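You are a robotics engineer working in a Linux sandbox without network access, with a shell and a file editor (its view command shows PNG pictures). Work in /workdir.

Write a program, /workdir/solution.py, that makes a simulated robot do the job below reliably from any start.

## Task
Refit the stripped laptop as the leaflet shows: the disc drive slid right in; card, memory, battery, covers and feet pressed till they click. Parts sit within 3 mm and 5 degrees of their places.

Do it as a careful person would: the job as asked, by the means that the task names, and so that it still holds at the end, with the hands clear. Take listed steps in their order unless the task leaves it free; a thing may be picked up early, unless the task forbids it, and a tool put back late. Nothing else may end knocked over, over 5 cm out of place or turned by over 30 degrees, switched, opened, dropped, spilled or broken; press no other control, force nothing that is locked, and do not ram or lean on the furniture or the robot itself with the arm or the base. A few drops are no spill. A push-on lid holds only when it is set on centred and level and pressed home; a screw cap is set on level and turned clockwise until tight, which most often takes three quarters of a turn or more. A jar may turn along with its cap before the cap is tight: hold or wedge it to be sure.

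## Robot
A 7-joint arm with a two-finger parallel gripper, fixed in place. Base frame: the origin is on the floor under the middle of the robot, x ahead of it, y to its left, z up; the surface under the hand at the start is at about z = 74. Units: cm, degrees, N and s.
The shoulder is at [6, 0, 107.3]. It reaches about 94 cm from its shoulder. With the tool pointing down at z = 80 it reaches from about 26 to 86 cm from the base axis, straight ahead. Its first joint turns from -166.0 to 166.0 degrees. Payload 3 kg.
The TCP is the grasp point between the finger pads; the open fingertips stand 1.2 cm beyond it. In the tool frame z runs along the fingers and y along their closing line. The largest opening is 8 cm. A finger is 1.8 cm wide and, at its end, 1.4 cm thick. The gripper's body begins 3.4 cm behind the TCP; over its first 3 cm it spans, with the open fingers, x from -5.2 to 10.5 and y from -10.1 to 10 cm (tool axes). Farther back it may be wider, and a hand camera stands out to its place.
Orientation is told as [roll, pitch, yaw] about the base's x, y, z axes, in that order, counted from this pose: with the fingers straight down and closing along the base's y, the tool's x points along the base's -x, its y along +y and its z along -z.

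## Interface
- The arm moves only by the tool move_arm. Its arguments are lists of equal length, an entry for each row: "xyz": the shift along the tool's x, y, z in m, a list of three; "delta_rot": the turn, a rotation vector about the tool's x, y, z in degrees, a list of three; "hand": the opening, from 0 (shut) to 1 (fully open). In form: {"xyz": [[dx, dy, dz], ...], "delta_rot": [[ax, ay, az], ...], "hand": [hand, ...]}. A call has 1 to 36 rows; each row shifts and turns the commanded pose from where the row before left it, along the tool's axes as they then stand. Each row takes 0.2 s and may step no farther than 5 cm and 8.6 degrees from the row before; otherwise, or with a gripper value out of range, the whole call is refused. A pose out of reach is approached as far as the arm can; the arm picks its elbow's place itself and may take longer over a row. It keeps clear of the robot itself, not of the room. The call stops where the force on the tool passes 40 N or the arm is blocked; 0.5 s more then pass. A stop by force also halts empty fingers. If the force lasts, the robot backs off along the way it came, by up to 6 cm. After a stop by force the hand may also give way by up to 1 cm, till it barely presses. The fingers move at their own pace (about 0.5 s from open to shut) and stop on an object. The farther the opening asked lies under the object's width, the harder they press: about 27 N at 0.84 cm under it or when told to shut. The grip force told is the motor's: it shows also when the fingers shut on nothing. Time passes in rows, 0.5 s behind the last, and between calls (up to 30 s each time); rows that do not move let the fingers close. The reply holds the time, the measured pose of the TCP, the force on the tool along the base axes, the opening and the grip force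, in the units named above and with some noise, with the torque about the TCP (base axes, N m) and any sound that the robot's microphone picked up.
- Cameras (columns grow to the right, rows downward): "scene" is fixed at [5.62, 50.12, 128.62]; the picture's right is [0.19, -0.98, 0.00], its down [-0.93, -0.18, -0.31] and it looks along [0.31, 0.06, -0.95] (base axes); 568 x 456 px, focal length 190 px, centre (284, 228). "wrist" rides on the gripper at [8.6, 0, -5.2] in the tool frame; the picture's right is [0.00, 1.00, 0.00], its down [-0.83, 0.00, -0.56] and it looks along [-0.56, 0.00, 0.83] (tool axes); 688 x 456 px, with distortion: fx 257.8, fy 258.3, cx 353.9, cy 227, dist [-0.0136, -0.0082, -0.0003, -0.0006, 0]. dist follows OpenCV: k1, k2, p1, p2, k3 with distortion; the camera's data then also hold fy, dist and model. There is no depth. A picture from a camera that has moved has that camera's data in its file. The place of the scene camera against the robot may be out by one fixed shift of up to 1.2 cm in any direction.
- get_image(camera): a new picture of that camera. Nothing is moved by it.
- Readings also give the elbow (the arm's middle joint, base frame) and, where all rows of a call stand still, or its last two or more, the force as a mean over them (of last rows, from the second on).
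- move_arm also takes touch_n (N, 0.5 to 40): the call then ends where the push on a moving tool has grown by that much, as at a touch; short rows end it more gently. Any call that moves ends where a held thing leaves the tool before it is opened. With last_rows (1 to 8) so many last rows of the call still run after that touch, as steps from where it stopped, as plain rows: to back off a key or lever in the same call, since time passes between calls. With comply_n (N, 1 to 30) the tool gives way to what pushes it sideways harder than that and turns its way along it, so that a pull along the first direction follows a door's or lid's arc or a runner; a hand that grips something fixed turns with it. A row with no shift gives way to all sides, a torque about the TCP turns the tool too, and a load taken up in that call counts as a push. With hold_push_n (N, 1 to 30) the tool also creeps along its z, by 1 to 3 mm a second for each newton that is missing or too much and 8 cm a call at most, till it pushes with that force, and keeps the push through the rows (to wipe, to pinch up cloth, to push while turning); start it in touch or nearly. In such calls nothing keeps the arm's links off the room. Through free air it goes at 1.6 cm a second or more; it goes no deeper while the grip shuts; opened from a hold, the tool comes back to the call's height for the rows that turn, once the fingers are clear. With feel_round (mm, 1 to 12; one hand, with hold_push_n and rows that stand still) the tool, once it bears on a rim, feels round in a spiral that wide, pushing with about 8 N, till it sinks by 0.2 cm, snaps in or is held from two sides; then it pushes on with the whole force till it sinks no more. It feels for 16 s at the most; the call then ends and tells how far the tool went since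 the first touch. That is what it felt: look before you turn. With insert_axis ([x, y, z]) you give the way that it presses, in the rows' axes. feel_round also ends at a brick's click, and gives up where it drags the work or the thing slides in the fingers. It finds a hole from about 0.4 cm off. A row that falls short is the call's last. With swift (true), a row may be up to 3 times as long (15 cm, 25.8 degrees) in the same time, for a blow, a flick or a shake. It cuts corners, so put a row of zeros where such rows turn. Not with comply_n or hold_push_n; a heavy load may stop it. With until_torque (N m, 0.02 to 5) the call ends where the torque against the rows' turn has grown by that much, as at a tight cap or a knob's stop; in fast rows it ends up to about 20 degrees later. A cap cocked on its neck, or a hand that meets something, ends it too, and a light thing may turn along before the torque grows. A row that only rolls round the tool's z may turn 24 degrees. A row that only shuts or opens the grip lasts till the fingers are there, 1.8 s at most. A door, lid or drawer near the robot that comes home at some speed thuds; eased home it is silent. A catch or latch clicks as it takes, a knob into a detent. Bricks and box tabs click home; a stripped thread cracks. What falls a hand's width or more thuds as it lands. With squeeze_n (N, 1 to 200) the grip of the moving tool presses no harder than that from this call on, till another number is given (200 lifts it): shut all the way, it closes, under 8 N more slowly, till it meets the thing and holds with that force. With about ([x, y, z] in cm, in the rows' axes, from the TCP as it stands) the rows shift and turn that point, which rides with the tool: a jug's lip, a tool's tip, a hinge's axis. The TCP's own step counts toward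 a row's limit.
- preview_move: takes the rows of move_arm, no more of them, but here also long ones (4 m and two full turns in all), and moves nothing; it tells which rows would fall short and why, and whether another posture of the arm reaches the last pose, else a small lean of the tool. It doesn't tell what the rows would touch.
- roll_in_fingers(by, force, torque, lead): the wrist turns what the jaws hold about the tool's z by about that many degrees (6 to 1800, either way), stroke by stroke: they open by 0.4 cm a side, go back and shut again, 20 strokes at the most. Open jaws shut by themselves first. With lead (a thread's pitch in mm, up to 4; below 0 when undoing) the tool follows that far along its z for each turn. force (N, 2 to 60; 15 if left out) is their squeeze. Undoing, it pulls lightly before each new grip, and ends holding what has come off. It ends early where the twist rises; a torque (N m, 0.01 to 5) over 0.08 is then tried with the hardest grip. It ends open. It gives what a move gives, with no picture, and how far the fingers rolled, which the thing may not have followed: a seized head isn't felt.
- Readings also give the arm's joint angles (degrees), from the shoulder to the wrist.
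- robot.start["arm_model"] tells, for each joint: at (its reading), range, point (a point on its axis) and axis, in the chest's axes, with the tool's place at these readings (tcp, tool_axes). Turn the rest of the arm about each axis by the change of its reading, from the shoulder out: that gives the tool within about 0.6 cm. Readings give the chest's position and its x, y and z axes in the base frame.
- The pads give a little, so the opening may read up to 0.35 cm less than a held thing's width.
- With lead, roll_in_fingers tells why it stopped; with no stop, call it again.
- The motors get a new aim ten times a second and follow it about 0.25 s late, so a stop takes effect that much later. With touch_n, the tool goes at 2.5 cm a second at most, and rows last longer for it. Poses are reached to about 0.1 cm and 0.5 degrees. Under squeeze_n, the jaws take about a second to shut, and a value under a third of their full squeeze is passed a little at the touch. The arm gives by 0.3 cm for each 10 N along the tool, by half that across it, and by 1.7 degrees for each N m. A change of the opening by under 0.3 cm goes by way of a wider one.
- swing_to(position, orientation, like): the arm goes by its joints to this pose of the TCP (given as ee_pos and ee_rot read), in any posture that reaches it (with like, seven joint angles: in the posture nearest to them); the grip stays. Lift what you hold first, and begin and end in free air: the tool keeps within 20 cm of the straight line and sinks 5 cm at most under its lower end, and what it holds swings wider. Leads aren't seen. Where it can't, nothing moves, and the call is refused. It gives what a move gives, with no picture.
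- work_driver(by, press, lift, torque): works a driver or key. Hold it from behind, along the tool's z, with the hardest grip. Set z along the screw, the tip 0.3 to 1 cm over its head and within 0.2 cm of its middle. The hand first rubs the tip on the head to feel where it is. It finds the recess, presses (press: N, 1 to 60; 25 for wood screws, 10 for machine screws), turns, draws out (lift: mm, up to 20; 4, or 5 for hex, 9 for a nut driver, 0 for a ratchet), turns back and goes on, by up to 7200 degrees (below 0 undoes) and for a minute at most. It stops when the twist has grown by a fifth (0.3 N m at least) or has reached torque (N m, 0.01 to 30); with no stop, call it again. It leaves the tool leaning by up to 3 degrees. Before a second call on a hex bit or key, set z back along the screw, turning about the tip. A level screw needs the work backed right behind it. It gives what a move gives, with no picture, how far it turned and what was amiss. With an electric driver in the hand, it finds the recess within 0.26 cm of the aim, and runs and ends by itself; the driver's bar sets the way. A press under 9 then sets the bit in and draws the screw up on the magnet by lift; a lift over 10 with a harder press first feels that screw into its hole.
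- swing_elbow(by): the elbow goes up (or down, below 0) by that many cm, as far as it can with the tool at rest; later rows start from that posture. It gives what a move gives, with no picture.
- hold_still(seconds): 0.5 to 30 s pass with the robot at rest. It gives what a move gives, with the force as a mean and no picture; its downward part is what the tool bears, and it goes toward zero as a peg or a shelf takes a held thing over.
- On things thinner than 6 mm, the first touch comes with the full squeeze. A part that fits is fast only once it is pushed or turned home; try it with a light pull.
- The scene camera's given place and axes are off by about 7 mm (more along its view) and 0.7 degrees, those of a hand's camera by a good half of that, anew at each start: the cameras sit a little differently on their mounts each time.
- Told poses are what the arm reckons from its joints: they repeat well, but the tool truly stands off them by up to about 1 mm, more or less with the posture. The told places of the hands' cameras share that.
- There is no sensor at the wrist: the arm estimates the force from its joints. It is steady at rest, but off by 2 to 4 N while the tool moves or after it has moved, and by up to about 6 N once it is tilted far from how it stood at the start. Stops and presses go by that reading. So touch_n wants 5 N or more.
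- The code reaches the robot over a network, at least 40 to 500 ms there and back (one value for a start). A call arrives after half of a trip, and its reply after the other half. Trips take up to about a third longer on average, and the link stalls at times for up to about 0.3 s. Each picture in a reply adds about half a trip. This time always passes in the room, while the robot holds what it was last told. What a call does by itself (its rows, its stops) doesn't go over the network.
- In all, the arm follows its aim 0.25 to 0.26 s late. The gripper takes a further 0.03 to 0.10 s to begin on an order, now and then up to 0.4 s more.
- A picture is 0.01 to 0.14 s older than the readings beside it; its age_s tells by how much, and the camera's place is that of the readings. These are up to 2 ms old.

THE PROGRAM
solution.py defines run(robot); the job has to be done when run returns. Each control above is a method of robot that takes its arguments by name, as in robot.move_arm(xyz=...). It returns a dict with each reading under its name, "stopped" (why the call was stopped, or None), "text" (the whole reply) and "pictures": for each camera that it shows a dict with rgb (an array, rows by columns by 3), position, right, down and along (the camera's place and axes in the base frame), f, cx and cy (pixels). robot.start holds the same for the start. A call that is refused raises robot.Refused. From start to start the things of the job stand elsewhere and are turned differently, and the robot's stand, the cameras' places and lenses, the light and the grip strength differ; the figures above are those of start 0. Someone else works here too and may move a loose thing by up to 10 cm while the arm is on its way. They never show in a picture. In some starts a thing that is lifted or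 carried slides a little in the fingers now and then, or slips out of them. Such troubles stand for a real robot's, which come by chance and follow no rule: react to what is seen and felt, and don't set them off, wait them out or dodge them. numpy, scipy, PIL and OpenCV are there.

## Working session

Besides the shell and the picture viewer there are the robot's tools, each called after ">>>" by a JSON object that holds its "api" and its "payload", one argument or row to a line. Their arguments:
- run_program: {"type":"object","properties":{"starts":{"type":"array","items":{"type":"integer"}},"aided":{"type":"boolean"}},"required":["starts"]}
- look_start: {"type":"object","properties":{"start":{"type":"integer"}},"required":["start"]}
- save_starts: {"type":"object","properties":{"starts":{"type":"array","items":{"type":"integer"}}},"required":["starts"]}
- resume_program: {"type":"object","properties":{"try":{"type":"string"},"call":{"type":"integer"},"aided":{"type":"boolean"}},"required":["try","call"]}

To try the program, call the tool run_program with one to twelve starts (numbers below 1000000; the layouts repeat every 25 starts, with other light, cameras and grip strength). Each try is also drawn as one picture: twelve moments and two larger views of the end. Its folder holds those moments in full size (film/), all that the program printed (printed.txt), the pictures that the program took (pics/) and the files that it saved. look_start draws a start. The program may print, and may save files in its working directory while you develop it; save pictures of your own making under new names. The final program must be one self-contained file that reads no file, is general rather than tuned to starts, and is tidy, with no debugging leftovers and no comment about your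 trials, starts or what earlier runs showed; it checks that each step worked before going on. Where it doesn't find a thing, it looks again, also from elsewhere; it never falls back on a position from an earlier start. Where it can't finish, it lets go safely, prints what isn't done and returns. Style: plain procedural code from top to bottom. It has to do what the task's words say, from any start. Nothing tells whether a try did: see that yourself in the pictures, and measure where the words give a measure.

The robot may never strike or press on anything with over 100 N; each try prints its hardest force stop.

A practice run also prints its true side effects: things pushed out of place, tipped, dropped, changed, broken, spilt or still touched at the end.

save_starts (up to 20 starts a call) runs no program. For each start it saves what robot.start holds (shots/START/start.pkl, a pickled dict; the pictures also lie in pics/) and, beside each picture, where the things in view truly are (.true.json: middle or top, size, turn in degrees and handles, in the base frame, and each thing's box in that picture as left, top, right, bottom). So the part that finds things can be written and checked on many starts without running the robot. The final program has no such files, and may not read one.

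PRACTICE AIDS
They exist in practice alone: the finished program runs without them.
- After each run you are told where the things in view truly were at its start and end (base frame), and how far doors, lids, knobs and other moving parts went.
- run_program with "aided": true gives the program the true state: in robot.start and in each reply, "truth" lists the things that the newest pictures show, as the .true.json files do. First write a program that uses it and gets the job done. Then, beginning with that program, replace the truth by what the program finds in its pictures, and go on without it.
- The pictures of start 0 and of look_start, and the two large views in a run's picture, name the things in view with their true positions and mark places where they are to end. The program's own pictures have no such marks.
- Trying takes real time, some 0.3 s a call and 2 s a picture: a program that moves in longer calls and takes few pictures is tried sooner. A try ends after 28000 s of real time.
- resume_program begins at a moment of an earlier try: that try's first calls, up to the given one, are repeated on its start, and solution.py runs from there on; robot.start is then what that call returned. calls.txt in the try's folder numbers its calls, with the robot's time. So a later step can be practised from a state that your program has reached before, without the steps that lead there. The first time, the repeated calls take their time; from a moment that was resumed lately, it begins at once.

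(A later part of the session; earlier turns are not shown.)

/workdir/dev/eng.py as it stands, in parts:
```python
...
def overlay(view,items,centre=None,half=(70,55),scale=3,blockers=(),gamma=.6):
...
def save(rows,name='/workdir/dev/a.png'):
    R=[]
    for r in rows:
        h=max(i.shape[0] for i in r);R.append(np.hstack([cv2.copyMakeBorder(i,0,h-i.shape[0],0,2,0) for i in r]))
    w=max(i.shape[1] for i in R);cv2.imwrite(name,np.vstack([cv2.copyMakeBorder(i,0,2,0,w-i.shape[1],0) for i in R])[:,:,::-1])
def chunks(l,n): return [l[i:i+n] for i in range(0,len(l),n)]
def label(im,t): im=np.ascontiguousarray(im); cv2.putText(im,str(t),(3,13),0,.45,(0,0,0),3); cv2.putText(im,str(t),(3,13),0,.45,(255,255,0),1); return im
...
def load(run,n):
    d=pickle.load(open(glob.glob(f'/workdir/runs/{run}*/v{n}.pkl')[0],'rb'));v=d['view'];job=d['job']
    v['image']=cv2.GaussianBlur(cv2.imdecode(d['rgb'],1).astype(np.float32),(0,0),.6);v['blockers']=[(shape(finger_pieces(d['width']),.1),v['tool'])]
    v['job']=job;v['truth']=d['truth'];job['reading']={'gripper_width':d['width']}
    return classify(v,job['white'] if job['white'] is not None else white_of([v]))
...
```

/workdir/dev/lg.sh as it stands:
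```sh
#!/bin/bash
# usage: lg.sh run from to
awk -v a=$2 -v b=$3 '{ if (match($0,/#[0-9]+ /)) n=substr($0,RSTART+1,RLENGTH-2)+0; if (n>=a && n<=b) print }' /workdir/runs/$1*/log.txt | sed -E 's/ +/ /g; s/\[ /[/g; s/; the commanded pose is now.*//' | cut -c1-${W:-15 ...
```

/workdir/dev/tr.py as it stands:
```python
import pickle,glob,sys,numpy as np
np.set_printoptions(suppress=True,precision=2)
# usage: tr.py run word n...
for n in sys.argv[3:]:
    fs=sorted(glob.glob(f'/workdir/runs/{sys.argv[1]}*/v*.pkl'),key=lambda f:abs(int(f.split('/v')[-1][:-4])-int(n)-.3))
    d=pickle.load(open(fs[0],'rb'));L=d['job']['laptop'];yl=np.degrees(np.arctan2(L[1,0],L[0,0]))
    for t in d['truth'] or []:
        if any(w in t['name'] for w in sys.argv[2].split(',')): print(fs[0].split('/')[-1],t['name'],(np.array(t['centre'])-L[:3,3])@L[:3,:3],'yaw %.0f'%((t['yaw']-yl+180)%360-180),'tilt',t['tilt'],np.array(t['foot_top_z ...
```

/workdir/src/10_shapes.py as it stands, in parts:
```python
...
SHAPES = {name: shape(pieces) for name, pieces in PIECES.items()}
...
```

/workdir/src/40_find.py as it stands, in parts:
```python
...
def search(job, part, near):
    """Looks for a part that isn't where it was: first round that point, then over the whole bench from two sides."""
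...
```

View /workdir/dev/a.png

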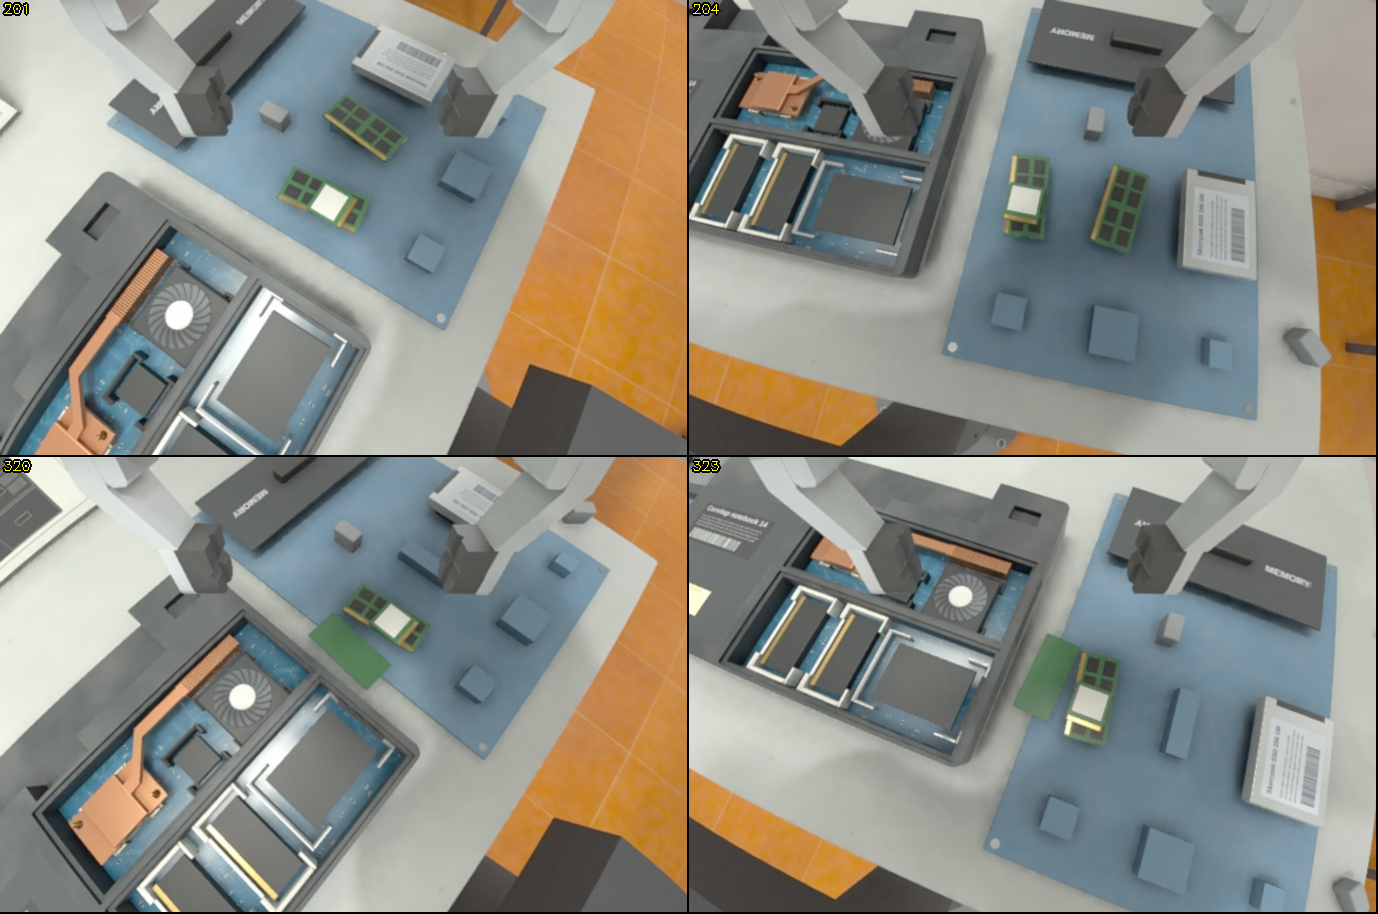

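```bash
cd /workdir && for r in 018_start21 018_start4; do grep -E "=====|^ *held|left the tool|LOST" runs/$r/log.txt | grep -v "no travel" | sed -E 's/ +/ /g; s/\[ /[/g; s/ at \[.*\] v/ v/; s/ -?0\. *\] yaw/] y/; s/; the comm.*//' | cut -c1-100; done
```

```text
===== 0 processor call 38
held [-0.04 0. -1.31 0.01 -0.88] y 0.1 s 0.85 v56 True
 held [-0.04 0. -1.31 -0.09 -0.74] y 0.2 s 0.86 v60 True
 held [-0.04 0. -1.31 -0.22 -0.86] y 0.2 s 0.81 v62 True
===== 1 fan call 76
held [-0.06 -0.02 -2. -0.01 9.03] y -90.4 s 0.50 v95 True
 held [0.05 -0.01 -2. -0.29 9.71] y -89.7 s 0.70 v98 True
 held [0.11 -0.02 -1.99 -0.45 8.69] y -89.4 s 0.66 v100 True
===== 2 heat pipe call 116
held [0.47 0.02 -1.81 0.25 0.59] y 179.6 s 0.55 v132 True
 held [0.48 0.02 -1.82 0.26 0.37] y 179.7 s 0.52 v136 True
 held [0.49 0.01 -1.82 0.36 0.24] y 179.8 s 0.53 v138 True
held [-0.54 0. -1.85 -0.01 0.24] y -0.0 s 0.69 v163 True
 held [-0.52 -0.01 -1.84 -0.23 1.51] y -0.2 s 0.56 v165 True
 held [-0.55 -0.01 -1.82 -0.33 1.71] y -0.4 s 0.56 v167 True
===== 3 card call 178
held [0.01 -0.01 -1.27 0.07 -0.64] y -89.8 s 0.89 v194 True
 #196 sw t299 [23.34 -4.26 6.05 -0.3 0.8 89.99] F [-0.3 -1. -1.8] w 0.0 the held thing left the tool
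===== 4 memory call 297
held [0.09 0.01 -1.33 0.05 0.09] y -90.1 s 0.74 v313 True
 #315 sw t465 [17.67 -2.67 6.23 -0.4 0.2 85.69] F [-0.3 -1.8 -0.2] w 0.0 the held thing left the too
===== 5 memory call 416
held [0.02 0. -1.3 -0.14 0.21] y -90.1 s 0.49 v432 True
 held [0.05 0. -1.32 -0.22 0.18] y -90.1 s 0.52 v438 True
 held [0.06 0.01 -1.34 -0.4 -0.08] y -90.1 s 0.54 v440 True
===== 6 disk call 451
held [0.04 -0.01 -1.75 0.04 -0.57] y 0.1 s 0.72 v469 True
 held [0.05 -0.01 -1.76 -0.28 -0.44] y -0.0 s 0.72 v474 True
 held [0.06 -0.01 -1.77 -0.51 -0.41] y -0.1 s 0.74 v476 True
===== 7 drive call 491
 held [6.44 -6.36 -4.6 1.02 27.13] y -89.9 s 0.76 v513 True
 held [6.44 -6.36 -4.6 1.16 27.13] y -90.0 s 0.79 v515 True
 held [6.45 -6.36 -4.6 1.15 27.13] y -90.0 s 0.79 v517 True
 held [7.18 -6.46 -1.26 0.16 -0.11] y -89.8 s 0.50 v545 True
 held [7.24 -6.36 -1.23 -0.15 -0.95] y -89.3 s 0.50 v547 True
 held [7.59 -6.23 -1.35 -0.19 -0.49] y -87.8 s 0.87 v549 True
 held [7.16 -6.36 -1.34 0.3 0.14] y -89.6 s 0.60 v574 True
 held [7.76 -6.16 -1.53 -0.03 0.96] y -87.7 s 0.75 v576 True
 held [7.55 -6.2 -1.58 0.36 1.52] y -87.7 s 0.89 v578 True
===== 8 vented cover call 619
held [-0.08 -0.01 -1.51 -0.31 0.11] y 179.9 s 0.91 v634 True
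 held [-0.07 -0.01 -1.51 -0.35 0.08] y 179.9 s 0.87 v638 True
 held [-0.07 -0.01 -1.51 -0.4 0.1] y 179.9 s 0.83 v640 True
===== 9 plain cover call 651
held [-0. 0.02 -1.51 0.27 0.08] y -0.2 s 0.77 v669 True
 held [-0.02 0.02 -1.5 0.34 0.04] y -0.2 s 0.79 v674 True
 held [-0.02 0.02 -1.49 0.41 0.05] y -0.2 s 0.73 v676 True
===== 10 battery call 684
held [0.07 -0.01 -2.38 -0.42 -0.41] y 179.9 s 0.77 v706 True
 held [0.08 -0.02 -2.39 -0.74 -0.38] y 179.9 s 0.79 v710 True
 held [0.08 -0.02 -2.39 -1.05 -0.36] y 179.9 s 0.77 v712 True
 held [0.09 -0.03 -2.39 -1.33 -0.39] y 179.9 s 0.79 v724 True
 held [0.12 -0.03 -2.39 -1.43 0.91] y 179.9 s 0.80 v734 True
held [-0.07 -0.02 -2.41 -0.36 0.07] y -180.0 s 0.79 v807 True
 held [-0.06 -0.03 -2.42 -0.54 0.1] y 180.0 s 0.82 v810 True
 held [-0.06 -0.03 -2.42 -0.71 0.09] y 180.0 s 0.81 v812 True
 held [-0.09 -0.03 -2.43 -0.9 1.15] y -180.0 s 0.82 v824 True
 held [0.55 0.01 -2.48 -1.33 7.68] y 179.6 s 0.62 v835 True
 held [-0.5 0.11 -2.68 1.96 14.97] y -179.7 s 0.52 v846 True
 held [-0.35 0.07 -2.53 1.44 15.49] y 179.5 s 0.49 v858 True
 held [-1.07 0.07 -2.13 1.71 31.65] y 179.1 s 0.46 v868 True
held [0.08 0.01 -2.46 0.01 -0.09] y -0.1 s 0.74 v899 True
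 held [0.08 0.02 -2.45 0.24 -0.16] y -0.1 s 0.76 v902 True
 held [0.08 0.02 -2.45 0.4 -0.16] y -0.1 s 0.76 v904 True
 held [0.11 0.02 -2.46 0.55 -1.18] y -0.2 s 0.76 v913 True
 held [0.11 0.03 -2.46 0.66 -1.16] y -0.2 s 0.77 v921 True
 held [0.13 0.03 -2.47 0.84 -2.34] y -0.1 s 0.78 v932 True
 held [0.14 0.03 -2.47 1. -2.35] y -0.1 s 0.80 v939 True
 held [0.48 0.08 -2.58 3.5 -8.15] y 0.4 s 0.81 v948 True
===== 11 foot call 978
held [0.08 -0. -1.92 -0.01 0.46] y -90.0 s 0.48 v995 True
 held [0.1 -0. -1.93 0.02 3.37] y -90.1 s 0.63 v999 True
 held [0.12 -0.01 -1.94 0.01 4.79] y -90.0 s 0.73 v1001 True
===== 12 foot call 1009
held [-0.02 0.01 -1.91 0.25 -2.83] y -90.0 s 0.59 v1040 True
 held [-0.01 0. -1.93 0.02 4.26] y -89.9 s 0.78 v1044 True
 held [0. -0.02 -1.93 -0. 4.71] y -89.8 s 0.77 v1046 True
 held [0.01 -0.03 -1.94 -0. 4.72] y -89.8 s 0.78 v1055 True
 held [0.01 -0.02 -1.94 -0.02 4.67] y -89.8 s 0.76 v1064 True
===== 0 processor call 35
held [0.1 0.01 -1.23 -0.08 -0.62] y 0.2 s 0.84 v52 True
 held [0.08 0.01 -1.22 -0.2 -0.09] y 0.5 s 0.86 v55 True
 held [0.06 0.01 -1.2 -0.26 0.02] y 0.5 s 0.80 v57 True
===== 1 fan call 70
held [-0.05 0.03 -1.98 0.09 10.3] y -90.2 s 0.71 v86 True
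 held [-0.08 0.02 -1.96 0.22 10.27] y -90.2 s 0.72 v89 True
 held [-0.08 0.01 -1.95 0.33 10.55] y -90.0 s 0.62 v91 True
===== 2 heat pipe call 104
held [0.45 -0.02 -1.82 -0.18 -0.17] y 179.8 s 0.49 v121 True
 held [0.44 -0.02 -1.81 -0.09 -0.03] y 179.6 s 0.53 v125 True
 held [0.45 -0.02 -1.8 -0.01 -0.19] y 179.6 s 0.51 v127 True
held [-0.48 0. -1.78 0.02 0.28] y 0.1 s 0.68 v153 True
held [-0.49 0. -1.85 0.05 0.2] y 0.2 s 0.67 v175 True
 held [-0.51 -0. -1.82 -0.04 0.15] y 0.2 s 0.71 v178 True
 held [-0.54 -0.01 -1.8 -0.08 0.22] y 0.2 s 0.67 v180 True
===== 3 card call 187
held [0.03 0.01 -1.26 1.96 -0.19] y -89.6 s 0.63 v204 True
 held [0.02 0.01 -1.25 1.93 -0.08] y -89.4 s 0.64 v208 True
 held [0. 0.01 -1.24 1.84 0.59] y -89.1 s 0.67 v210 True
===== 4 memory call 230
held [-0.02 0.02 -1.22 -0.22 -0.78] y -89.9 s 0.78 v246 True
 held [-0.03 0.02 -1.21 -0.31 -0.72] y -89.9 s 0.76 v249 True
 held [-0.03 0.02 -1.2 -0.41 -0.75] y -89.9 s 0.81 v251 True
===== 5 memory call 271
held [-0.08 0.03 -1.22 0.15 -0.28] y -90.1 s 0.78 v287 True
 held [-0.12 0.03 -1.2 0.37 0.06] y -90.1 s 0.78 v290 True
 held [-0.12 0.03 -1.19 0.52 -0.21] y -90.1 s 0.82 v292 True
===== 6 disk call 315
held [-0.04 0.01 -1.63 0.21 -0.1] y 0.0 s 0.71 v332 True
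 held [-0.06 0.01 -1.61 0.39 0.28] y -0.0 s 0.78 v335 True
 held [-0.07 0.01 -1.6 0.53 0.35] y -0.0 s 0.78 v337 True
===== 7 drive call 348
 held [7.33 6.45 -1.33 -0.31 0.27] y 89.9 s 0.89 v427 True
 held [7.31 6.44 -1.32 -0.32 0.15] y 89.7 s 0.87 v429 True
 held [7.33 6.43 -1.31 -0.34 0.17] y 89.7 s 0.89 v431 True
===== 8 vented cover call 434
held [0.06 -0.03 -1.53 0.04 -0.35] y 179.6 s 0.47 v451 True
held [0.33 0. -1.94 4.57 -30.21] y -178.6 s 0.44 v476 True
 #477 sw t631 [-9.85 -0.87 7.59 -0.18 31.4 -90.63] F [0.6 -0.5 1.7] w 0.0 the held thing left the to
===== 9 plain cover call 527
held [0.08 0.02 -1.51 0.04 -0.32] y 0.2 s 0.80 v550 True
 held [-0.02 0.02 -1.93 1.95 -0.42] y 0.1 s 0.61 v555 True
 held [-0.05 0.02 -1.93 2.09 -0.06] y -0.0 s 0.74 v557 True
 held [0.01 0.05 -2. 2.38 0.47] y -0.0 s 0.76 v567 True
===== 10 battery call 707
held [0.08 0.02 -2.44 0.16 -0.35] y 179.9 s 0.83 v725 True
 held [-0. 0.03 -2.89 0.63 -0.4] y 179.9 s 0.86 v729 True
 held [0.18 0.05 -2.89 1.32 -6.32] y 179.7 s 0.88 v731 True
 held [0.5 0.06 -2.84 1.36 -17.26] y -180.0 s 0.80 v738 True
 held [0.83 0.05 -2.87 1.75 -27.52] y -180.0 s 0.85 v746 True
 held [1.03 0.05 -2.84 1.87 -33.89] y -180.0 s 0.84 v754 True
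 held [1.21 0.05 -2.81 1.72 -39.6] y -180.0 s 0.85 v764 True
 held [1.42 0.04 -2.74 1.23 -45.77] y 179.9 s 0.84 v773 True
 held [1.52 0.04 -2.73 1.15 -48.43] y 179.8 s 0.75 v781 True
held [0.1 -0.01 -2.28 -0.28 -0.46] y -179.9 s 0.85 v839 True
 held [0.1 -0.01 -2.27 -0.51 -0.4] y -179.9 s 0.88 v842 True
 held [0.1 -0.01 -2.27 -0.67 -0.41] y -179.9 s 0.86 v844 True
 held [0.53 0.05 -2.16 1.48 -5.4] y -179.8 s 0.55 v852 True
 held [0.51 0.06 -2.18 1.46 -4.34] y 179.9 s 0.45 v859 True
held [0.13 -0. -2.4 -0.2 -0.07] y -180.0 s 0.86 v892 True
 held [0.14 -0.02 -2.42 -0.45 0.02] y 179.9 s 0.88 v895 True
 held [0.14 -0.01 -2.41 -0.7 -0.01] y 180.0 s 0.86 v897 True
 held [0.31 -0.01 -2.39 -0.57 -5.45] y 179.6 s 0.87 v906 True
===== 11 foot call 943
held [0.12 0.01 -1.93 -0.18 0.53] y -90.0 s 0.74 v963 True
 held [0.11 0.01 -1.94 -0.13 1.36] y -90.1 s 0.63 v967 True
 held [0.13 0.01 -1.95 -0.09 2.1] y -90.3 s 0.85 v969 True
===== 12 foot call 976
held [-0.01 -0. -1.89 -0.19 -0.16] y -179.9 s 0.45 v1011 True
 held [-0.11 -0.01 -1.89 -0.19 0.48] y -179.9 s 0.62 v1015 True
 held [-0.12 -0.01 -1.88 -0.18 0.48] y -179.9 s 0.57 v1017 True
 held [-0.13 -0. -1.88 -0.18 0.61] y -179.9 s 0.56 v1022 True
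 held [-0.13 -0. -1.87 -0.17 0.4] y -179.9 s 0.62 v1028 True
 held [-0.12 -0.01 -1.86 -0.16 0.11] y -179.9 s 0.61 v1033 True
 held [-0.14 -0. -1.86 -0.15 0.17] y -179.9 s 0.58 v1039 True
 held [-0.14 -0. -1.85 -0.14 0.19] y -179.9 s 0.59 v1047 True
 held [-0.15 -0. -1.85 -0.13 0.36] y -179.9 s 0.59 v1055 True
```

```bash
cd /workdir && dev/lg.sh 018_start4 121 129; dev/lg.sh 018_start4 355 378;  dev/lg.sh 018_start4 415 434
```

```text
 #122 mo t177 [-36.12 14.63 7.65 0.1 -0.4 179.86] F [-0.8 0.4 -1.6] w 3.52
 held [0.44 -0.02 -1.81 -0.09 -0.03 0. ] yaw 179.6 s 0.53 at [0.95 1.36 5.7 0.02 -0.04 -0.08] v125 True
 laptop [35.13 40.73 74.01] -45.08 s 0.80 (v125) True
 #126 mo t184 [1.23 1.21 4.46 0.1 0.2 -179.72] F [-0.7 0.3 0.2] w 3.52
 held [0.45 -0.02 -1.8 -0.01 -0.19 -0. ] yaw 179.6 s 0.51 at [0.86 1.35 2.65 -0.07 0.04 -0.15] v127 True
 laptop [35.12 40.72 74.01] -45.07 s 0.74 (v127) True
-> put_in False
set_aside heat pipe
 #128 mo t185 [1.2 1.16 7.52 0.1 0.2 -179.73] F [-0.4 0.5 -1.7] w 3.52
 #356 mo t466 [-27.89 -7.16 12. 0.1 8.9 91.03] F [-0.9 -0.1 -1.2] w 7.98
 #359 mo t470 [-27.9 -7.16 11.99 -0.2 8.9 170.86] F [-0.6 -1.1 0.4] w 7.98
 pin drive ([-27.82 -7.06 1.47 0.01 0.35 0.19],0.79) (v357,v360)
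-> locate True
start_drive drive
 grip drive 0 [5.28 -63.14 -72.66 0. 0. 135.34] 0.55 2.00
 #362 mo t475 [-34.17 -14.41 5.02 0.5 -0. 90.24] F [-0.5 -0.5 1.5] w 2.0
 -> refit ([-27.73 -7.13 1.48 0.08 0.25 0.11],0.91)
 #364 mo t477 [-34.09 -14.46 4.01 0.4 -0.1 90.24] F [0.6 -0.8 1.7] w 2.0 ('stopped in row 4', "the force on the tool changed by as much as was asked; 
 ease_in [-34.09 -14.48 2.83 0.25 -0.08 90.11] (0.55,) left 1.18
 #365 mo t478 [-34.06 -14.5 6.48 0.5 -0. 90.24] F [-0.9 -0.5 -1.1] w 2.0
 -> grip False
-> start_drive None
#366 mo t479 [-34.06 -14.5 7.51 0.5 -0. 90.24] F [-1.4 0.3 -1. ] w 2.0
#368 mo t482 [-15.02 -3.59 10. -0.2 0.1 42.54] F [-0.6 -0.3 -0.9] w 8.0
#371 mo t486 [-15.01 -3.6 10. -0.1 0. 117.54] F [0.1 0.3 0.9] w 8.0
laptop [34.85 40.78 73.98] -45.28 s 0.71 (v369,v372) True
locate drive
 #374 mo t489 [-27.73 -7.08 12. 0. 9.1 90.98] F [-1.3 -0.3 0.6] w 8.0
 #377 mo t492 [-27.77 -7.1 11.97 -0.1 9. 170.78] F [-0.6 -0.6 -0.4] w 8.0
 pin drive ([-27.88 -7.04 1.45 0.24 0.22 0.08],0.80) (v375,v378)
-> locate True
start_drive drive
 grip drive 1 [-5.25 -52.83 -72.65 0. 0. -44.72] 0.55 2.00
 #417 mo t548 [-26.93 -7.95 11.97 0.1 9. 170.9 ] F [-0.8 0.3 0.2] w 7.98
 pin drive ([-27.03 -8. 1.48 -0. 0.28 -1.93],0.74) (v415,v418)
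-> locate True
start_drive drive
 grip drive 1 [-5.21 -52.83 -72.65 0. 0. -44.69] 0.55 2.00
 #420 mo t554 [-33.16 -0.44 5.09 -0.4 -0. -91.89] F [-0.8 0.1 0.4] w 2.05
 -> refit ([-27.16 -8.04 1.48 -0.01 0.26 -2.01],0.67)
 #422 mo t556 [-33.25 -0.51 3.41 -0.5 -0. -91.89] F [-0.6 -1.1 0.4] w 2.05
 #423 mo t557 [-33.25 -0.51 3.16 -0.5 -0. -91.89] F [-0.3 -0.7 0.4] w 2.05
 #424 mo t558 [-33.25 -0.51 2.82 -0.4 -0. -91.89] F [-1.5 -0.2 0. ] w 2.05
 ease_in [-33.27 -0.49 2.84 -0.26 -0.01 -92.01] (0.55,) left -0.02
 #425 mo t559 [-33.24 -0.51 2.81 -0.4 -0. -91.89] F [-1.4 -0.3 -0.2] w 0.44
 -> grip True
 #426 mo t565 [-31.92 3.64 4.01 -0.2 0. -89.69] F [-1.1 -0.9 -2.1] w 0.44
 held [7.33 6.45 -1.33 -0.31 0.27 0. ] yaw 89.9 s 0.89 at [-25.46 -3.46 2.64 0.25 0.57 0.21] v427 True
 #428 mo t567 [-30.69 3.71 2.85 0.3 -0.3 -89.69] F [-1.9 -0.8 -1. ] w 0.44
 held [7.31 6.44 -1.32 -0.32 0.15 -0. ] yaw 89.7 s 0.87 at [-24.24 -3.42 1.61 -0.21 0.05 0.06] v429 True
 #430 mo t569 [-30.46 3.66 2.86 0.3 -0.3 -89.69] F [-1.1 -0.5 -1.4] w 0.44
 held [7.33 6.43 -1.31 -0.34 0.17 -0. ] yaw 89.7 s 0.89 at [-24.06 -3.49 1.6 -0.21 0.07 0.03] v431 True
 #432 mo t572 [-27.06 3.66 2.84 0.3 -0.3 -89.69] F [-1.8 -0.4 -1.4] w 0.44
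 #433 mo t574 [-27.07 3.66 2.84 0.3 -0.3 -89.69] F [-1.9 -0.2 0.1] w 1.93
 #434 mo t575 [-27.03 3.64 5.02 0.3 -0.3 -89.69] F [-0.2 -0.5 -1.3] w 1.93
-> start_drive None
===== 8 vented cover call 434
locate vented cover
```

```bash
cd /workdir && cat > dev/lp.py <<'E'
import re,sys,glob
last='';o=[]
for l in open(glob.glob(f'/workdir/runs/{sys.argv[1]}*/log.txt')[0]):
    m=re.search(r'#(\d+) .. t\d+ \[(.*?)\]',l)
    if m: p=[float(x) for x in m[2].split()];last='#%s z%.0f y%.0f'%(m[1],p[2],p[5])
    if '=====' in l: o.append('\n'+l.split()[2]+':')
    m=re.search(r'laptop \[(.*?)\] (\S+) s (\S+) \((.*)\)',l)
    if m: o.append('%s%s(%s %s s%s)'%(last,'*' if ',' in m[4] else '',' '.join(m[1].split()),m[2],m[3][1:]))
print(*o)
E
python3 dev/lp.py 018_start4 | cut -c1-420; grep -n "passe\|over 40\|blocked\|40 N" runs/018_start4/log.txt | cut -c1-250 | head
```

```text
processor: #53 z6 y-5(34.99 40.71 73.96 -45.35 s.66) #56 z4 y-0(34.97 40.74 73.97 -45.16 s.78) #69 z8 y149*(35.01 40.68 73.97 -45.16 s.67) 
fan: #87 z7 y94(35.07 40.68 73.98 -45.26 s.69) #90 z5 y90(35.08 40.66 73.99 -45.34 s.68) #103 z7 y136*(35.03 40.71 73.98 -45.16 s.60) 
heat: #122 z8 y180(35.13 40.73 74.01 -45.08 s.80) #126 z4 y-180(35.12 40.72 74.01 -45.07 s.74) #176 z7 y59(35.01 40.71 73.97 -45.34 s.76) #179 z4 y-0(34.95 40.72 73.97 -45.18 s.78) 
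card: #205 z6 y91(35.05 40.68 73.99 -45.29 s.66) #209 z4 y89(35.05 40.68 73.98 -45.22 s.64) #221 z8 y142*(34.96 40.77 73.98 -45.10 s.61) 
memory: #247 z6 y88(34.97 40.79 73.96 -45.31 s.76) #250 z4 y90(34.94 40.77 73.99 -45.27 s.73) #262 z7 y145*(34.98 40.81 73.99 -45.41 s.71) 
memory: #288 z6 y105(34.93 40.78 73.95 -45.27 s.71) #291 z4 y90(34.94 40.77 73.97 -45.30 s.71) #303 z7 y151*(34.94 40.86 73.97 -45.45 s.68) 
disk: #333 z7 y90(34.88 40.89 74. -45.27 s.80) #336 z5 y-0(34.9 40.9 74.01 -45.29 s.73) #347 z8 y136*(34.89 40.91 74.01 -45.38 s.61) 
drive: #353 z10 y118*(34.82 40.8 73.99 -45.34 s.69) #371 z10 y118*(34.85 40.78 73.98 -45.28 s.71) #393 z10 y117*(34.83 40.79 73.97 -45.27 s.73) #411 z10 y117*(34.84 40.78 73.98 -45.31 s.75) 
vented: 
plain: #551 z7 y-0(35.81 39.22 74.06 -45.06 s.51) #556 z6 y-0(35.8 39.22 74.06 -45.05 s.49) #566 z6 y-0(35.78 39.23 74.04 -45.06 s.50) #582 z8 y140*(36.88 38.15 74.02 -45.37 s.65) #599 z7 y138*(36.89 38.14 74. -45.31 s.70) #617 z8 y138*(36.94 38.17 74.01 -45.30 s.72) 
battery: #726 z8 y75(36.92 38.21 74.02 -45.44 s.46) #730 z7 y-180(36.97 38.26 74.03 -45.33 s.59) #737 z6 y-180(36.98 38.27 74.05 -45.03 s.66) #745 z6 y180(36.96 38.27 74.03 -45.06 s.73) #753 z6 y180(36.9 38.28 74.03 -45.13 s.69) #763 z7 y-180(36.9 38.32 74.01 -45.11 s.71) #772 z6 y-180(36.9 38.31 73.98 -45.13 s.75) #780 z7 y-180(36.9 38.33 74.01 -45.15 s.77) #799 z8 y145*(36.86 38.28 73.95 -45.31 s.55) #811 z8 y145*(
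foot: #964 z7 y136(36.86 38.32 73.97 -45.44 s.72) #968 z6 y90(36.88 38.26 74. -45.33 s.85) 
foot: #1012 z7 y175(36.9 38.21 74.01 -45.44 s.58) #1016 z6 y180(36.86 38.23 74.02 -45.57 s.66) #1021 z6 y180(36.88 38.23 74.03 -45.45 s.64) #1027 z6 y180(36.94 38.22 74.03 -45.34 s.67) #1032 z6 y180(36.95 38.22 74.03 -45.31 s.65) #1038 z6 y180(36.95 38.21 74.03 -45.33 s.68) #1046 z6 y180(36.94 38.19 74.04 -45.38 s.66) #1054 z6 y180(36.96 38.19 74.04 -45.33 s.65) #1069 z8 y158*(36.84 38.17 73.99 -45.62 s.58)
592:  #453 sw t600 [ -22.29    6.04    7.64   -1.7    -0.8  -179.5 ] F [-0.8 -0.9 -0.6] w 1.31 the force on the tool passed its limit at 40 N (the readings are from after the 
593:  no travel [   6.65    1.17    4.5    -0.04    0.35 -179.6 ] the force on the tool passed its limit at 40 N (the readings are from after the stop); the commanded pose is now the measured one [70.8, 35.0, 3.3, 109.6, -3.6, 33.6, -58.8]
```

```bash
cd /workdir && W=170 dev/lg.sh 018_start4 449 455; W=130 dev/lg.sh 018_start21 709 745 | grep -v "^ laptop" | head -42
```

```text
 #449 mo t596 [-28.02 6.15 2.92 -1.2 -0.5 -179.79] F [-0.7 -0.1 0.3] w 1.31
-> grip True
#450 mo t598 [-27.96 6.09 4.64 -1.6 -1.1 -179.9 ] F [-0.2 -1.3 -10.1] w 1.31
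held [0.06 -0.03 -1.53 0.04 -0.35 -0. ] yaw 179.6 s 0.47 at [-27.99 6.31 3.11 1.55 1.56 -0.3 ] v451 True
put_in vented cover
 #452 mo t599 [-27.94 6.15 7.09 -1.6 -1.1 -179.8 ] F [-0.5 0.9 -9. ] w 1.31
 #453 sw t600 [-22.29 6.04 7.64 -1.7 -0.8 -179.5 ] F [-0.8 -0.9 -0.6] w 1.31 the force on the tool passed its limit at 40 N (the readings are from after the 
 no travel [6.65 1.17 4.5 -0.04 0.35 -179.6 ] the force on the tool passed its limit at 40 N (the readings are from after the stop)
-> put_in False
set_aside vented cover
 #455 mo t604 [-9.72 -0.44 6.62 -0.1 8.4 90.22] F [-1.2 -1.8 0.2] w 1.31
 #711 mo t1050 [0.07 9.02 5.97 0.6 0.5 179.96] F [0.1 0.3 -4. ] w 4.67
 held [0.08 -0.02 -2.39 -1.05 -0.36 0. ] yaw 179.9 s 0.77 at [-0.05 8.96 3.58 0.41 -0.14 -0.12] v712 True
 #713 mo t1051 [0.06 9.09 5.93 1. 0.2 -179.92] F [-0.5 0.2 -3.9] w 4.67
 #714 mo t1052 [0.04 9.06 5.82 1. 0.2 -179.92] F [-0.5 0.1 -4. ] w 4.67
 #715 mo t1053 [0.15 9.02 5.85 1. 0.2 -179.92] F [-0.1 0.2 -4.2] w 4.67
 #716 mo t1054 [-0. 8.98 5.95 1. 0.2 -179.92] F [-0. 1.3 -4.6] w 4.67
 #717 mo t1055 [0.02 8.99 5.68 1. 0.2 -179.92] F [0.3 0.4 -3.3] w 4.67
 #718 mo t1056 [0.02 8.98 5.45 1. 0.2 -179.92] F [0.2 0.8 -2.8] w 4.67
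 #719 mo t1057 [-0.01 9.03 5.24 1. 0.2 179.98] F [-1.2 1.9 -3.6] w 4.67
 #720 mo t1058 [-0.06 9. 5.04 0.9 0.3 179.98] F [-3.5 3.1 -1.6] w 4.67
 #721 mo t1060 [-0.05 9.02 4.81 1. 0.3 -179.92] F [-3.7 1.3 -1.2] w 4.67
 #722 mo t1061 [-0.07 9.01 4.62 0.9 0.2 179.98] F [-3.2 2.2 -1.3] w 4.67
 ease_in [0.07 9.04 3.77 1.05 0.36 -179.9 ] (2.1, np.float64(0.6)) left 0.85
 #723 mo t1062 [0.1 9. 6.09 1. 0.2 -179.92] F [1.8 0.8 -4.4] w 4.67
 held [0.09 -0.03 -2.39 -1.33 -0.39 -0. ] yaw 179.9 s 0.79 at [-0.04 8.91 3.7 0.28 0.16 -0.05] v724 True
 #725 mo t1064 [0.06 9.02 6.01 1.3 0.6 -179.93] F [1.8 0.5 -4. ] w 4.67
 #726 mo t1065 [0.1 9.01 5.87 1.3 0.6 -179.93] F [1. 0.6 -3.9] w 4.67
 #727 mo t1066 [0.09 9.02 5.63 1.3 0.6 -179.93] F [0.8 0.7 -4. ] w 4.67
 #728 mo t1067 [0.1 9.01 5.41 1.3 0.6 -179.93] F [-0. 0.8 -4.3] w 4.67
 #729 mo t1068 [0.03 9.03 5.28 1.3 1. -179.93] F [-1.4 0.9 -1.4] w 4.67
 #730 mo t1069 [-0.06 9.05 4.99 1.1 0.8 179.97] F [-3.8 0.8 -0.5] w 4.67
 #731 mo t1070 [-0.04 9.05 4.83 1.1 0.7 -179.93] F [-4. 2.1 1.8] w 4.67
 #732 mo t1071 [-0.04 9.03 4.52 1.2 0.6 179.87] F [-4.4 1.9 -0.1] w 4.67
 ease_in [0.07 9.05 3.77 1.33 0.39 -179.87] (2.1, np.float64(0.6)) left 0.76
 #733 mo t1073 [0.08 8.92 6.09 1.3 0.6 -179.93] F [-0.5 0.3 -4.3] w 4.67
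 held [0.12 -0.03 -2.39 -1.43 0.91 0. ] yaw 179.9 s 0.80 at [-0.07 8.82 3.72 0.07 -1.54 0. ] v734 True
 #735 mo t1075 [0.15 9.03 6.09 1.6 -0.8 -179.9 ] F [-0. 0.3 -3.7] w 4.67
 #736 mo t1076 [0.17 9.08 5.88 1.6 -0.8 -179.9 ] F [-0.9 1. -3.3] w 4.67
 #737 mo t1076 [0.16 9.08 5.89 1.6 -0.8 -179.9 ] F [-0.9 1.1 -3.2] w 4.67
 #738 mo t1077 [0.15 9.25 5.92 1.6 -0.8 -179.9 ] F [-0.6 1. -3.6] w 4.67
 #739 mo t1078 [0.17 9.18 5.62 1.6 -0.8 -179.9 ] F [-0.8 0.6 -3.1] w 4.67
 #740 mo t1080 [0.13 9.16 5.41 1.6 -0.8 -179.9 ] F [-1.4 -0. -1.7] w 4.67
 #741 mo t1081 [0.08 9.18 5.28 1.6 -0.5 -179.91] F [-3.5 0.1 -0.5] w 4.67
 #742 mo t1082 [0. 9.14 5.01 1.5 -0.6 -179.81] F [-6.5 0.1 0.2] w 4.67
 #743 mo t1083 [0. 9.19 4.84 1.5 -0.5 -179.81] F [-7.5 0.1 1.2] w 4.67
 #744 mo t1084 [-0.01 9.19 4.5 1.6 -0.7 -179.8 ] F [-6.1 -0.1 -1.1] w 4.67
 ease_in [0.16 9.13 3.77 1.43 -0.91 -179.88] (2.1, np.float64(0.6)) left 0.73
 #745 mo t1085 [0.01 9.19 4.55 1.6 -1.1 -179.7 ] F [-5.6 0.9 -5.8] w 4.67
```

```bash
cd /workdir && python3 - <<'E'
exec(open('/workdir/dev/eng.py').read())
o=[]
for r,n in(('018_start4',451),('018_start21',712),('018_start4',731),('018_start21',513)):
    v=load(r,n);job=v['job'];o.append(label(overlay(v,[(SHAPES[job['held']['name']],v['tool']@job['hold']),(SHAPES['laptop'],job['laptop'])],scale=1),n))
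save(chunks(o,2))
E
```

```text
(no output)
```

View /workdir/dev/a.png

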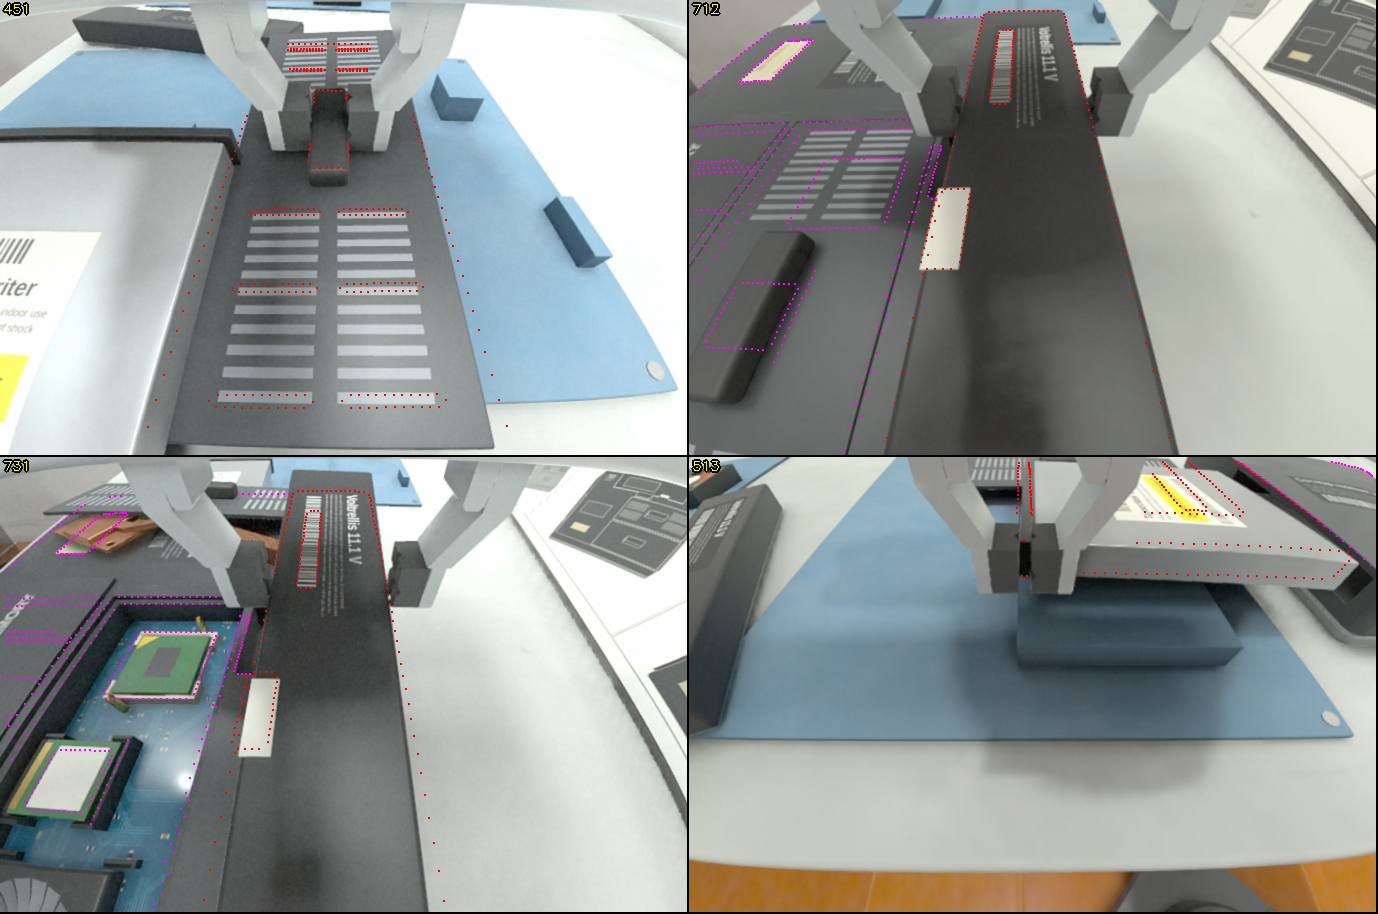

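```bash
cd /workdir && W=110 dev/lg.sh 018_start21 745 768 | grep -v "refit\|laptop"; python3 dev/tr.py 018_start21 batt,stripped 752 770 790 975 1000; grep -n "snap" runs/018_start21/log.txt | sed -n 4p | cut -c1-150; W=110 dev/lg.sh 018_start21 955 978 | grep -v "refit\|laptop" | tail -18
```

```text
 #745 mo t1085 [0.01 9.19 4.55 1.6 -1.1 -179.7 ] F [-5.6 0.9 -5.8] w 4.67
 #746 mo t1087 [0.01 9.2 4.56 1.6 -1.1 -179.7 ] F [-0.9 0.2 -0.8] w 5.1
 #747 mo t1089 [0.22 9.22 6.9 1.6 -1.1 -179.7 ] F [-1.5 0.9 -0.8] w 5.08
-> put_in True
inspect battery
 #748 mo t1090 [0.19 9.17 7.74 1.6 -1.1 -179.7 ] F [-1.5 -0. -0.6] w 5.08
 #750 mo t1095 [-0.05 9.02 7.55 0.2 0.2 51.48] F [0.5 -0.1 0.8] w 7.99
 #753 mo t1099 [-0.01 9.02 7.51 -0.1 -0.2 151.39] F [-1.3 -1.3 -0.2] w 7.99
-> inspect [-0.02 0.09 0.23 -2.2 -0.63 0.02]
press battery 0.45
 #756 mo t1106 [-0.01 8.99 7.51 0.2 0.1 0.01] F [-0.2 -0.5 -0.9] w 0.0
 #757 mo t1108 [-0. 9. 5.44 0.1 0.1 0.01] F [1.1 -1.6 2.7] w 0.0
 #758 mo t1109 [-0. 8.98 5.42 0.1 0.1 0.01] F [0.9 -1.8 3.1] w 0.0
 #759 mo t1110 [0.05 9.04 5.35 0.1 0.1 0.01] F [0.2 -1.9 2.7] w 0.0
 #760 mo t1111 [0.05 9.01 5.32 0.1 0.1 0.01] F [1. -1.8 3.4] w 0.0
 #761 mo t1112 [-0.01 8.97 5.16 0.1 0.1 0.01] F [1.3 -2.2 4.7] w 0.0
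 #762 mo t1113 [-0. 8.99 4.75 0.1 0.1 0.01] F [0.9 0.6 0.9] w 0.0
 #763 mo t1114 [0.01 9. 4.53 0.2 0.1 0.01] F [0.8 0. 0.7] w 0.0
 #764 mo t1115 [0.01 9. 4.49 0.2 0.1 0.01] F [1.5 -2.2 9.1] w 0.0
 #765 mo t1116 [0.01 9.01 4.49 0.1 0.1 0.01] F [2.1 -4.3 13.9] w 0.0
 ease_in [0. 9.02 4.47 0. 0. 0. ] (0.9, -0.45, 0.45) left 0.02
 #766 mo t1120 [-0.02 9.15 4.48 0.1 0. 0.01] F [3. -2.5 12. ] w 0.0
 #767 mo t1122 [-0.03 9. 6.49 0.1 0. 0.01] F [0.3 -0.7 -1.4] w 0.0
-> press None
inspect battery
 #768 mo t1123 [-0.03 8.97 7.49 0. 0. 0.01] F [-0.5 -0.7 -0.7] w 0.0
v751.pkl long battery pack [-0.11  9.37  2.88] yaw 1 tilt 17 [1.4 4.5] 
v751.pkl stripped laptop [-0.01  0.07  1.58] yaw 1 tilt 0 [0.  3.2] 
v771.pkl long battery pack [-0.13  9.44  2.27] yaw 2 tilt 0 [1.4 3.3] 
v771.pkl stripped laptop [-0.04  0.04  1.57] yaw 1 tilt 0 [0.  3.2] 
v789.pkl long battery pack [-0.13  9.55  2.27] yaw 1 tilt 0 [1.4 3.3] 
v789.pkl stripped laptop [-0.15  0.05  1.57] yaw 0 tilt 0 [0.  3.2] 
v969.pkl long battery pack [-0.19  9.12  2.84] yaw -0 tilt 2 [1.6 4.1] 
v969.pkl stripped laptop [-0.26  0.11  1.64] yaw -0 tilt 0 [0.  3.2] 
v1001.pkl long battery pack [-0.13  9.04  2.4 ] yaw -0 tilt 0 [1.4 3.4] 
v1001.pkl stripped laptop [-0.13  0.04  1.6 ] yaw -0 tilt 0 [0.  3.2] 
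1041:  #977 mo t1404 [-0.03  9.04  4.6  -0.1   0.    0.08] F [0.1 0.3 6.9] w 0.0 ('heard', 'snap')
inspect battery
 #963 mo t1382 [0.12 9.27 7.54 -3.28 8.2 -0.04] F [-1.9 1.1 -1.6] w 5.08
 #965 mo t1385 [-0.02 9.06 7.5 0.1 -0. 51.23] F [-0.5 0.5 -0.8] w 7.97
 #968 mo t1389 [0.03 8.98 7.49 0.1 -0.2 151.13] F [-0.1 1.3 -0.8] w 7.97
-> inspect [-0.04 -0.05 0.51 -2.34 1.46 -0.02]
press battery 0.45
 #971 mo t1396 [-0.03 9.05 7.52 -0.1 -0.2 -0.12] F [-0.4 1.3 0.1] w 0.0
 #972 mo t1398 [-0.02 9.05 5.32 -0.1 -0.2 -0.12] F [-0. 0.5 0.7] w 0.0
 #973 mo t1399 [-0.01 9.04 5.33 -0.1 -0.2 -0.12] F [-0. 0.4 0.8] w 0.0
 #974 mo t1400 [-0. 9.05 5.14 -0.1 -0.2 -0.12] F [-0.1 1.2 0.3] w 0.0
 #975 mo t1401 [-0. 9. 5.03 -0.1 -0.2 -0.02] F [-0.1 0.2 3. ] w 0.0
 #976 mo t1402 [0.02 9.02 4.92 -0.1 -0.1 -0.02] F [0.8 -0.8 8.1] w 0.0
 #977 mo t1404 [-0.03 9.04 4.6 -0.1 0. 0.08] F [0.1 0.3 6.9] w 0.0 ('heard', 'snap')
 ease_in [0. 9.02 4.47 0. 0. -0. ] (0.9, -0.45, 0.45) left 0.13
 #978 mo t1405 [0.01 8.99 6.52 -0.1 -0.1 -0.02] F [0.2 1.4 0.1] w 0.0
-> press None
===== 11 foot call 978
locate foot
```

```bash
cd /workdir && python3 - <<'E'
exec(open('/workdir/dev/eng.py').read())
o=[]
for r,n,n2 in(('018_start21',545,547),('018_start21',549,None),('018_start4',429,431),('014',329,331)):
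    v=load(r,n);job=v['job'];H=load(r,n2)['job']['hold'] if n2 else job['hold']
    o.append(label(overlay(v,[(SHAPES['drive'],v['tool']@H),(SHAPES['laptop'],job['laptop'])],scale=2)[:330],n))
save(chunks(o,1))
E
W=120 dev/lg.sh 018_start21 543 551
```

```text
 #543 mo t802 [-30.02 -10.9 2.88 -0.3 0.5 89. ] F [-0.5 -0.8 1.8] w 0.43
 -> grip True
 #544 mo t809 [-31.91 -10.92 3.92 -0.2 0.2 89.9 ] F [0.2 -1. -4. ] w 0.43
 held [7.18 -6.46 -1.26 0.16 -0.11 0. ] yaw -89.8 s 0.50 at [-25.4 -3.75 2.73 -0.09 -0.11 0.14] v545 True
 #546 mo t812 [-30.78 -10.74 2.91 -0.3 0. 89.9 ] F [-0.5 -0.5 0. ] w 0.43 ('stopped in row 7', "the force on the tool ch
 held [7.24 -6.36 -1.23 -0.15 -0.95 -0. ] yaw -89.3 s 0.50 at [-24.35 -3.51 1.72 0.93 -0.51 0.64] v547 True
 #548 mo t814 [-30.32 -10.75 2.93 0.1 0.6 89.1 ] F [-1. 0.3 0.6] w 0.43
 held [7.59 -6.23 -1.35 -0.19 -0.49 0. ] yaw -87.8 s 0.87 at [-23.98 -3.29 1.5 -0.1 -0.08 1.26] v549 True
 #550 mo t821 [-27.02 -11.02 3. 0.3 0.8 88.1 ] F [-0.4 -0.1 -1.3] w 0.43
 #551 mo t822 [-27.03 -11.02 3.01 0.3 0.7 87.6 ] F [0.5 1.1 -0.4] w 1.92
```

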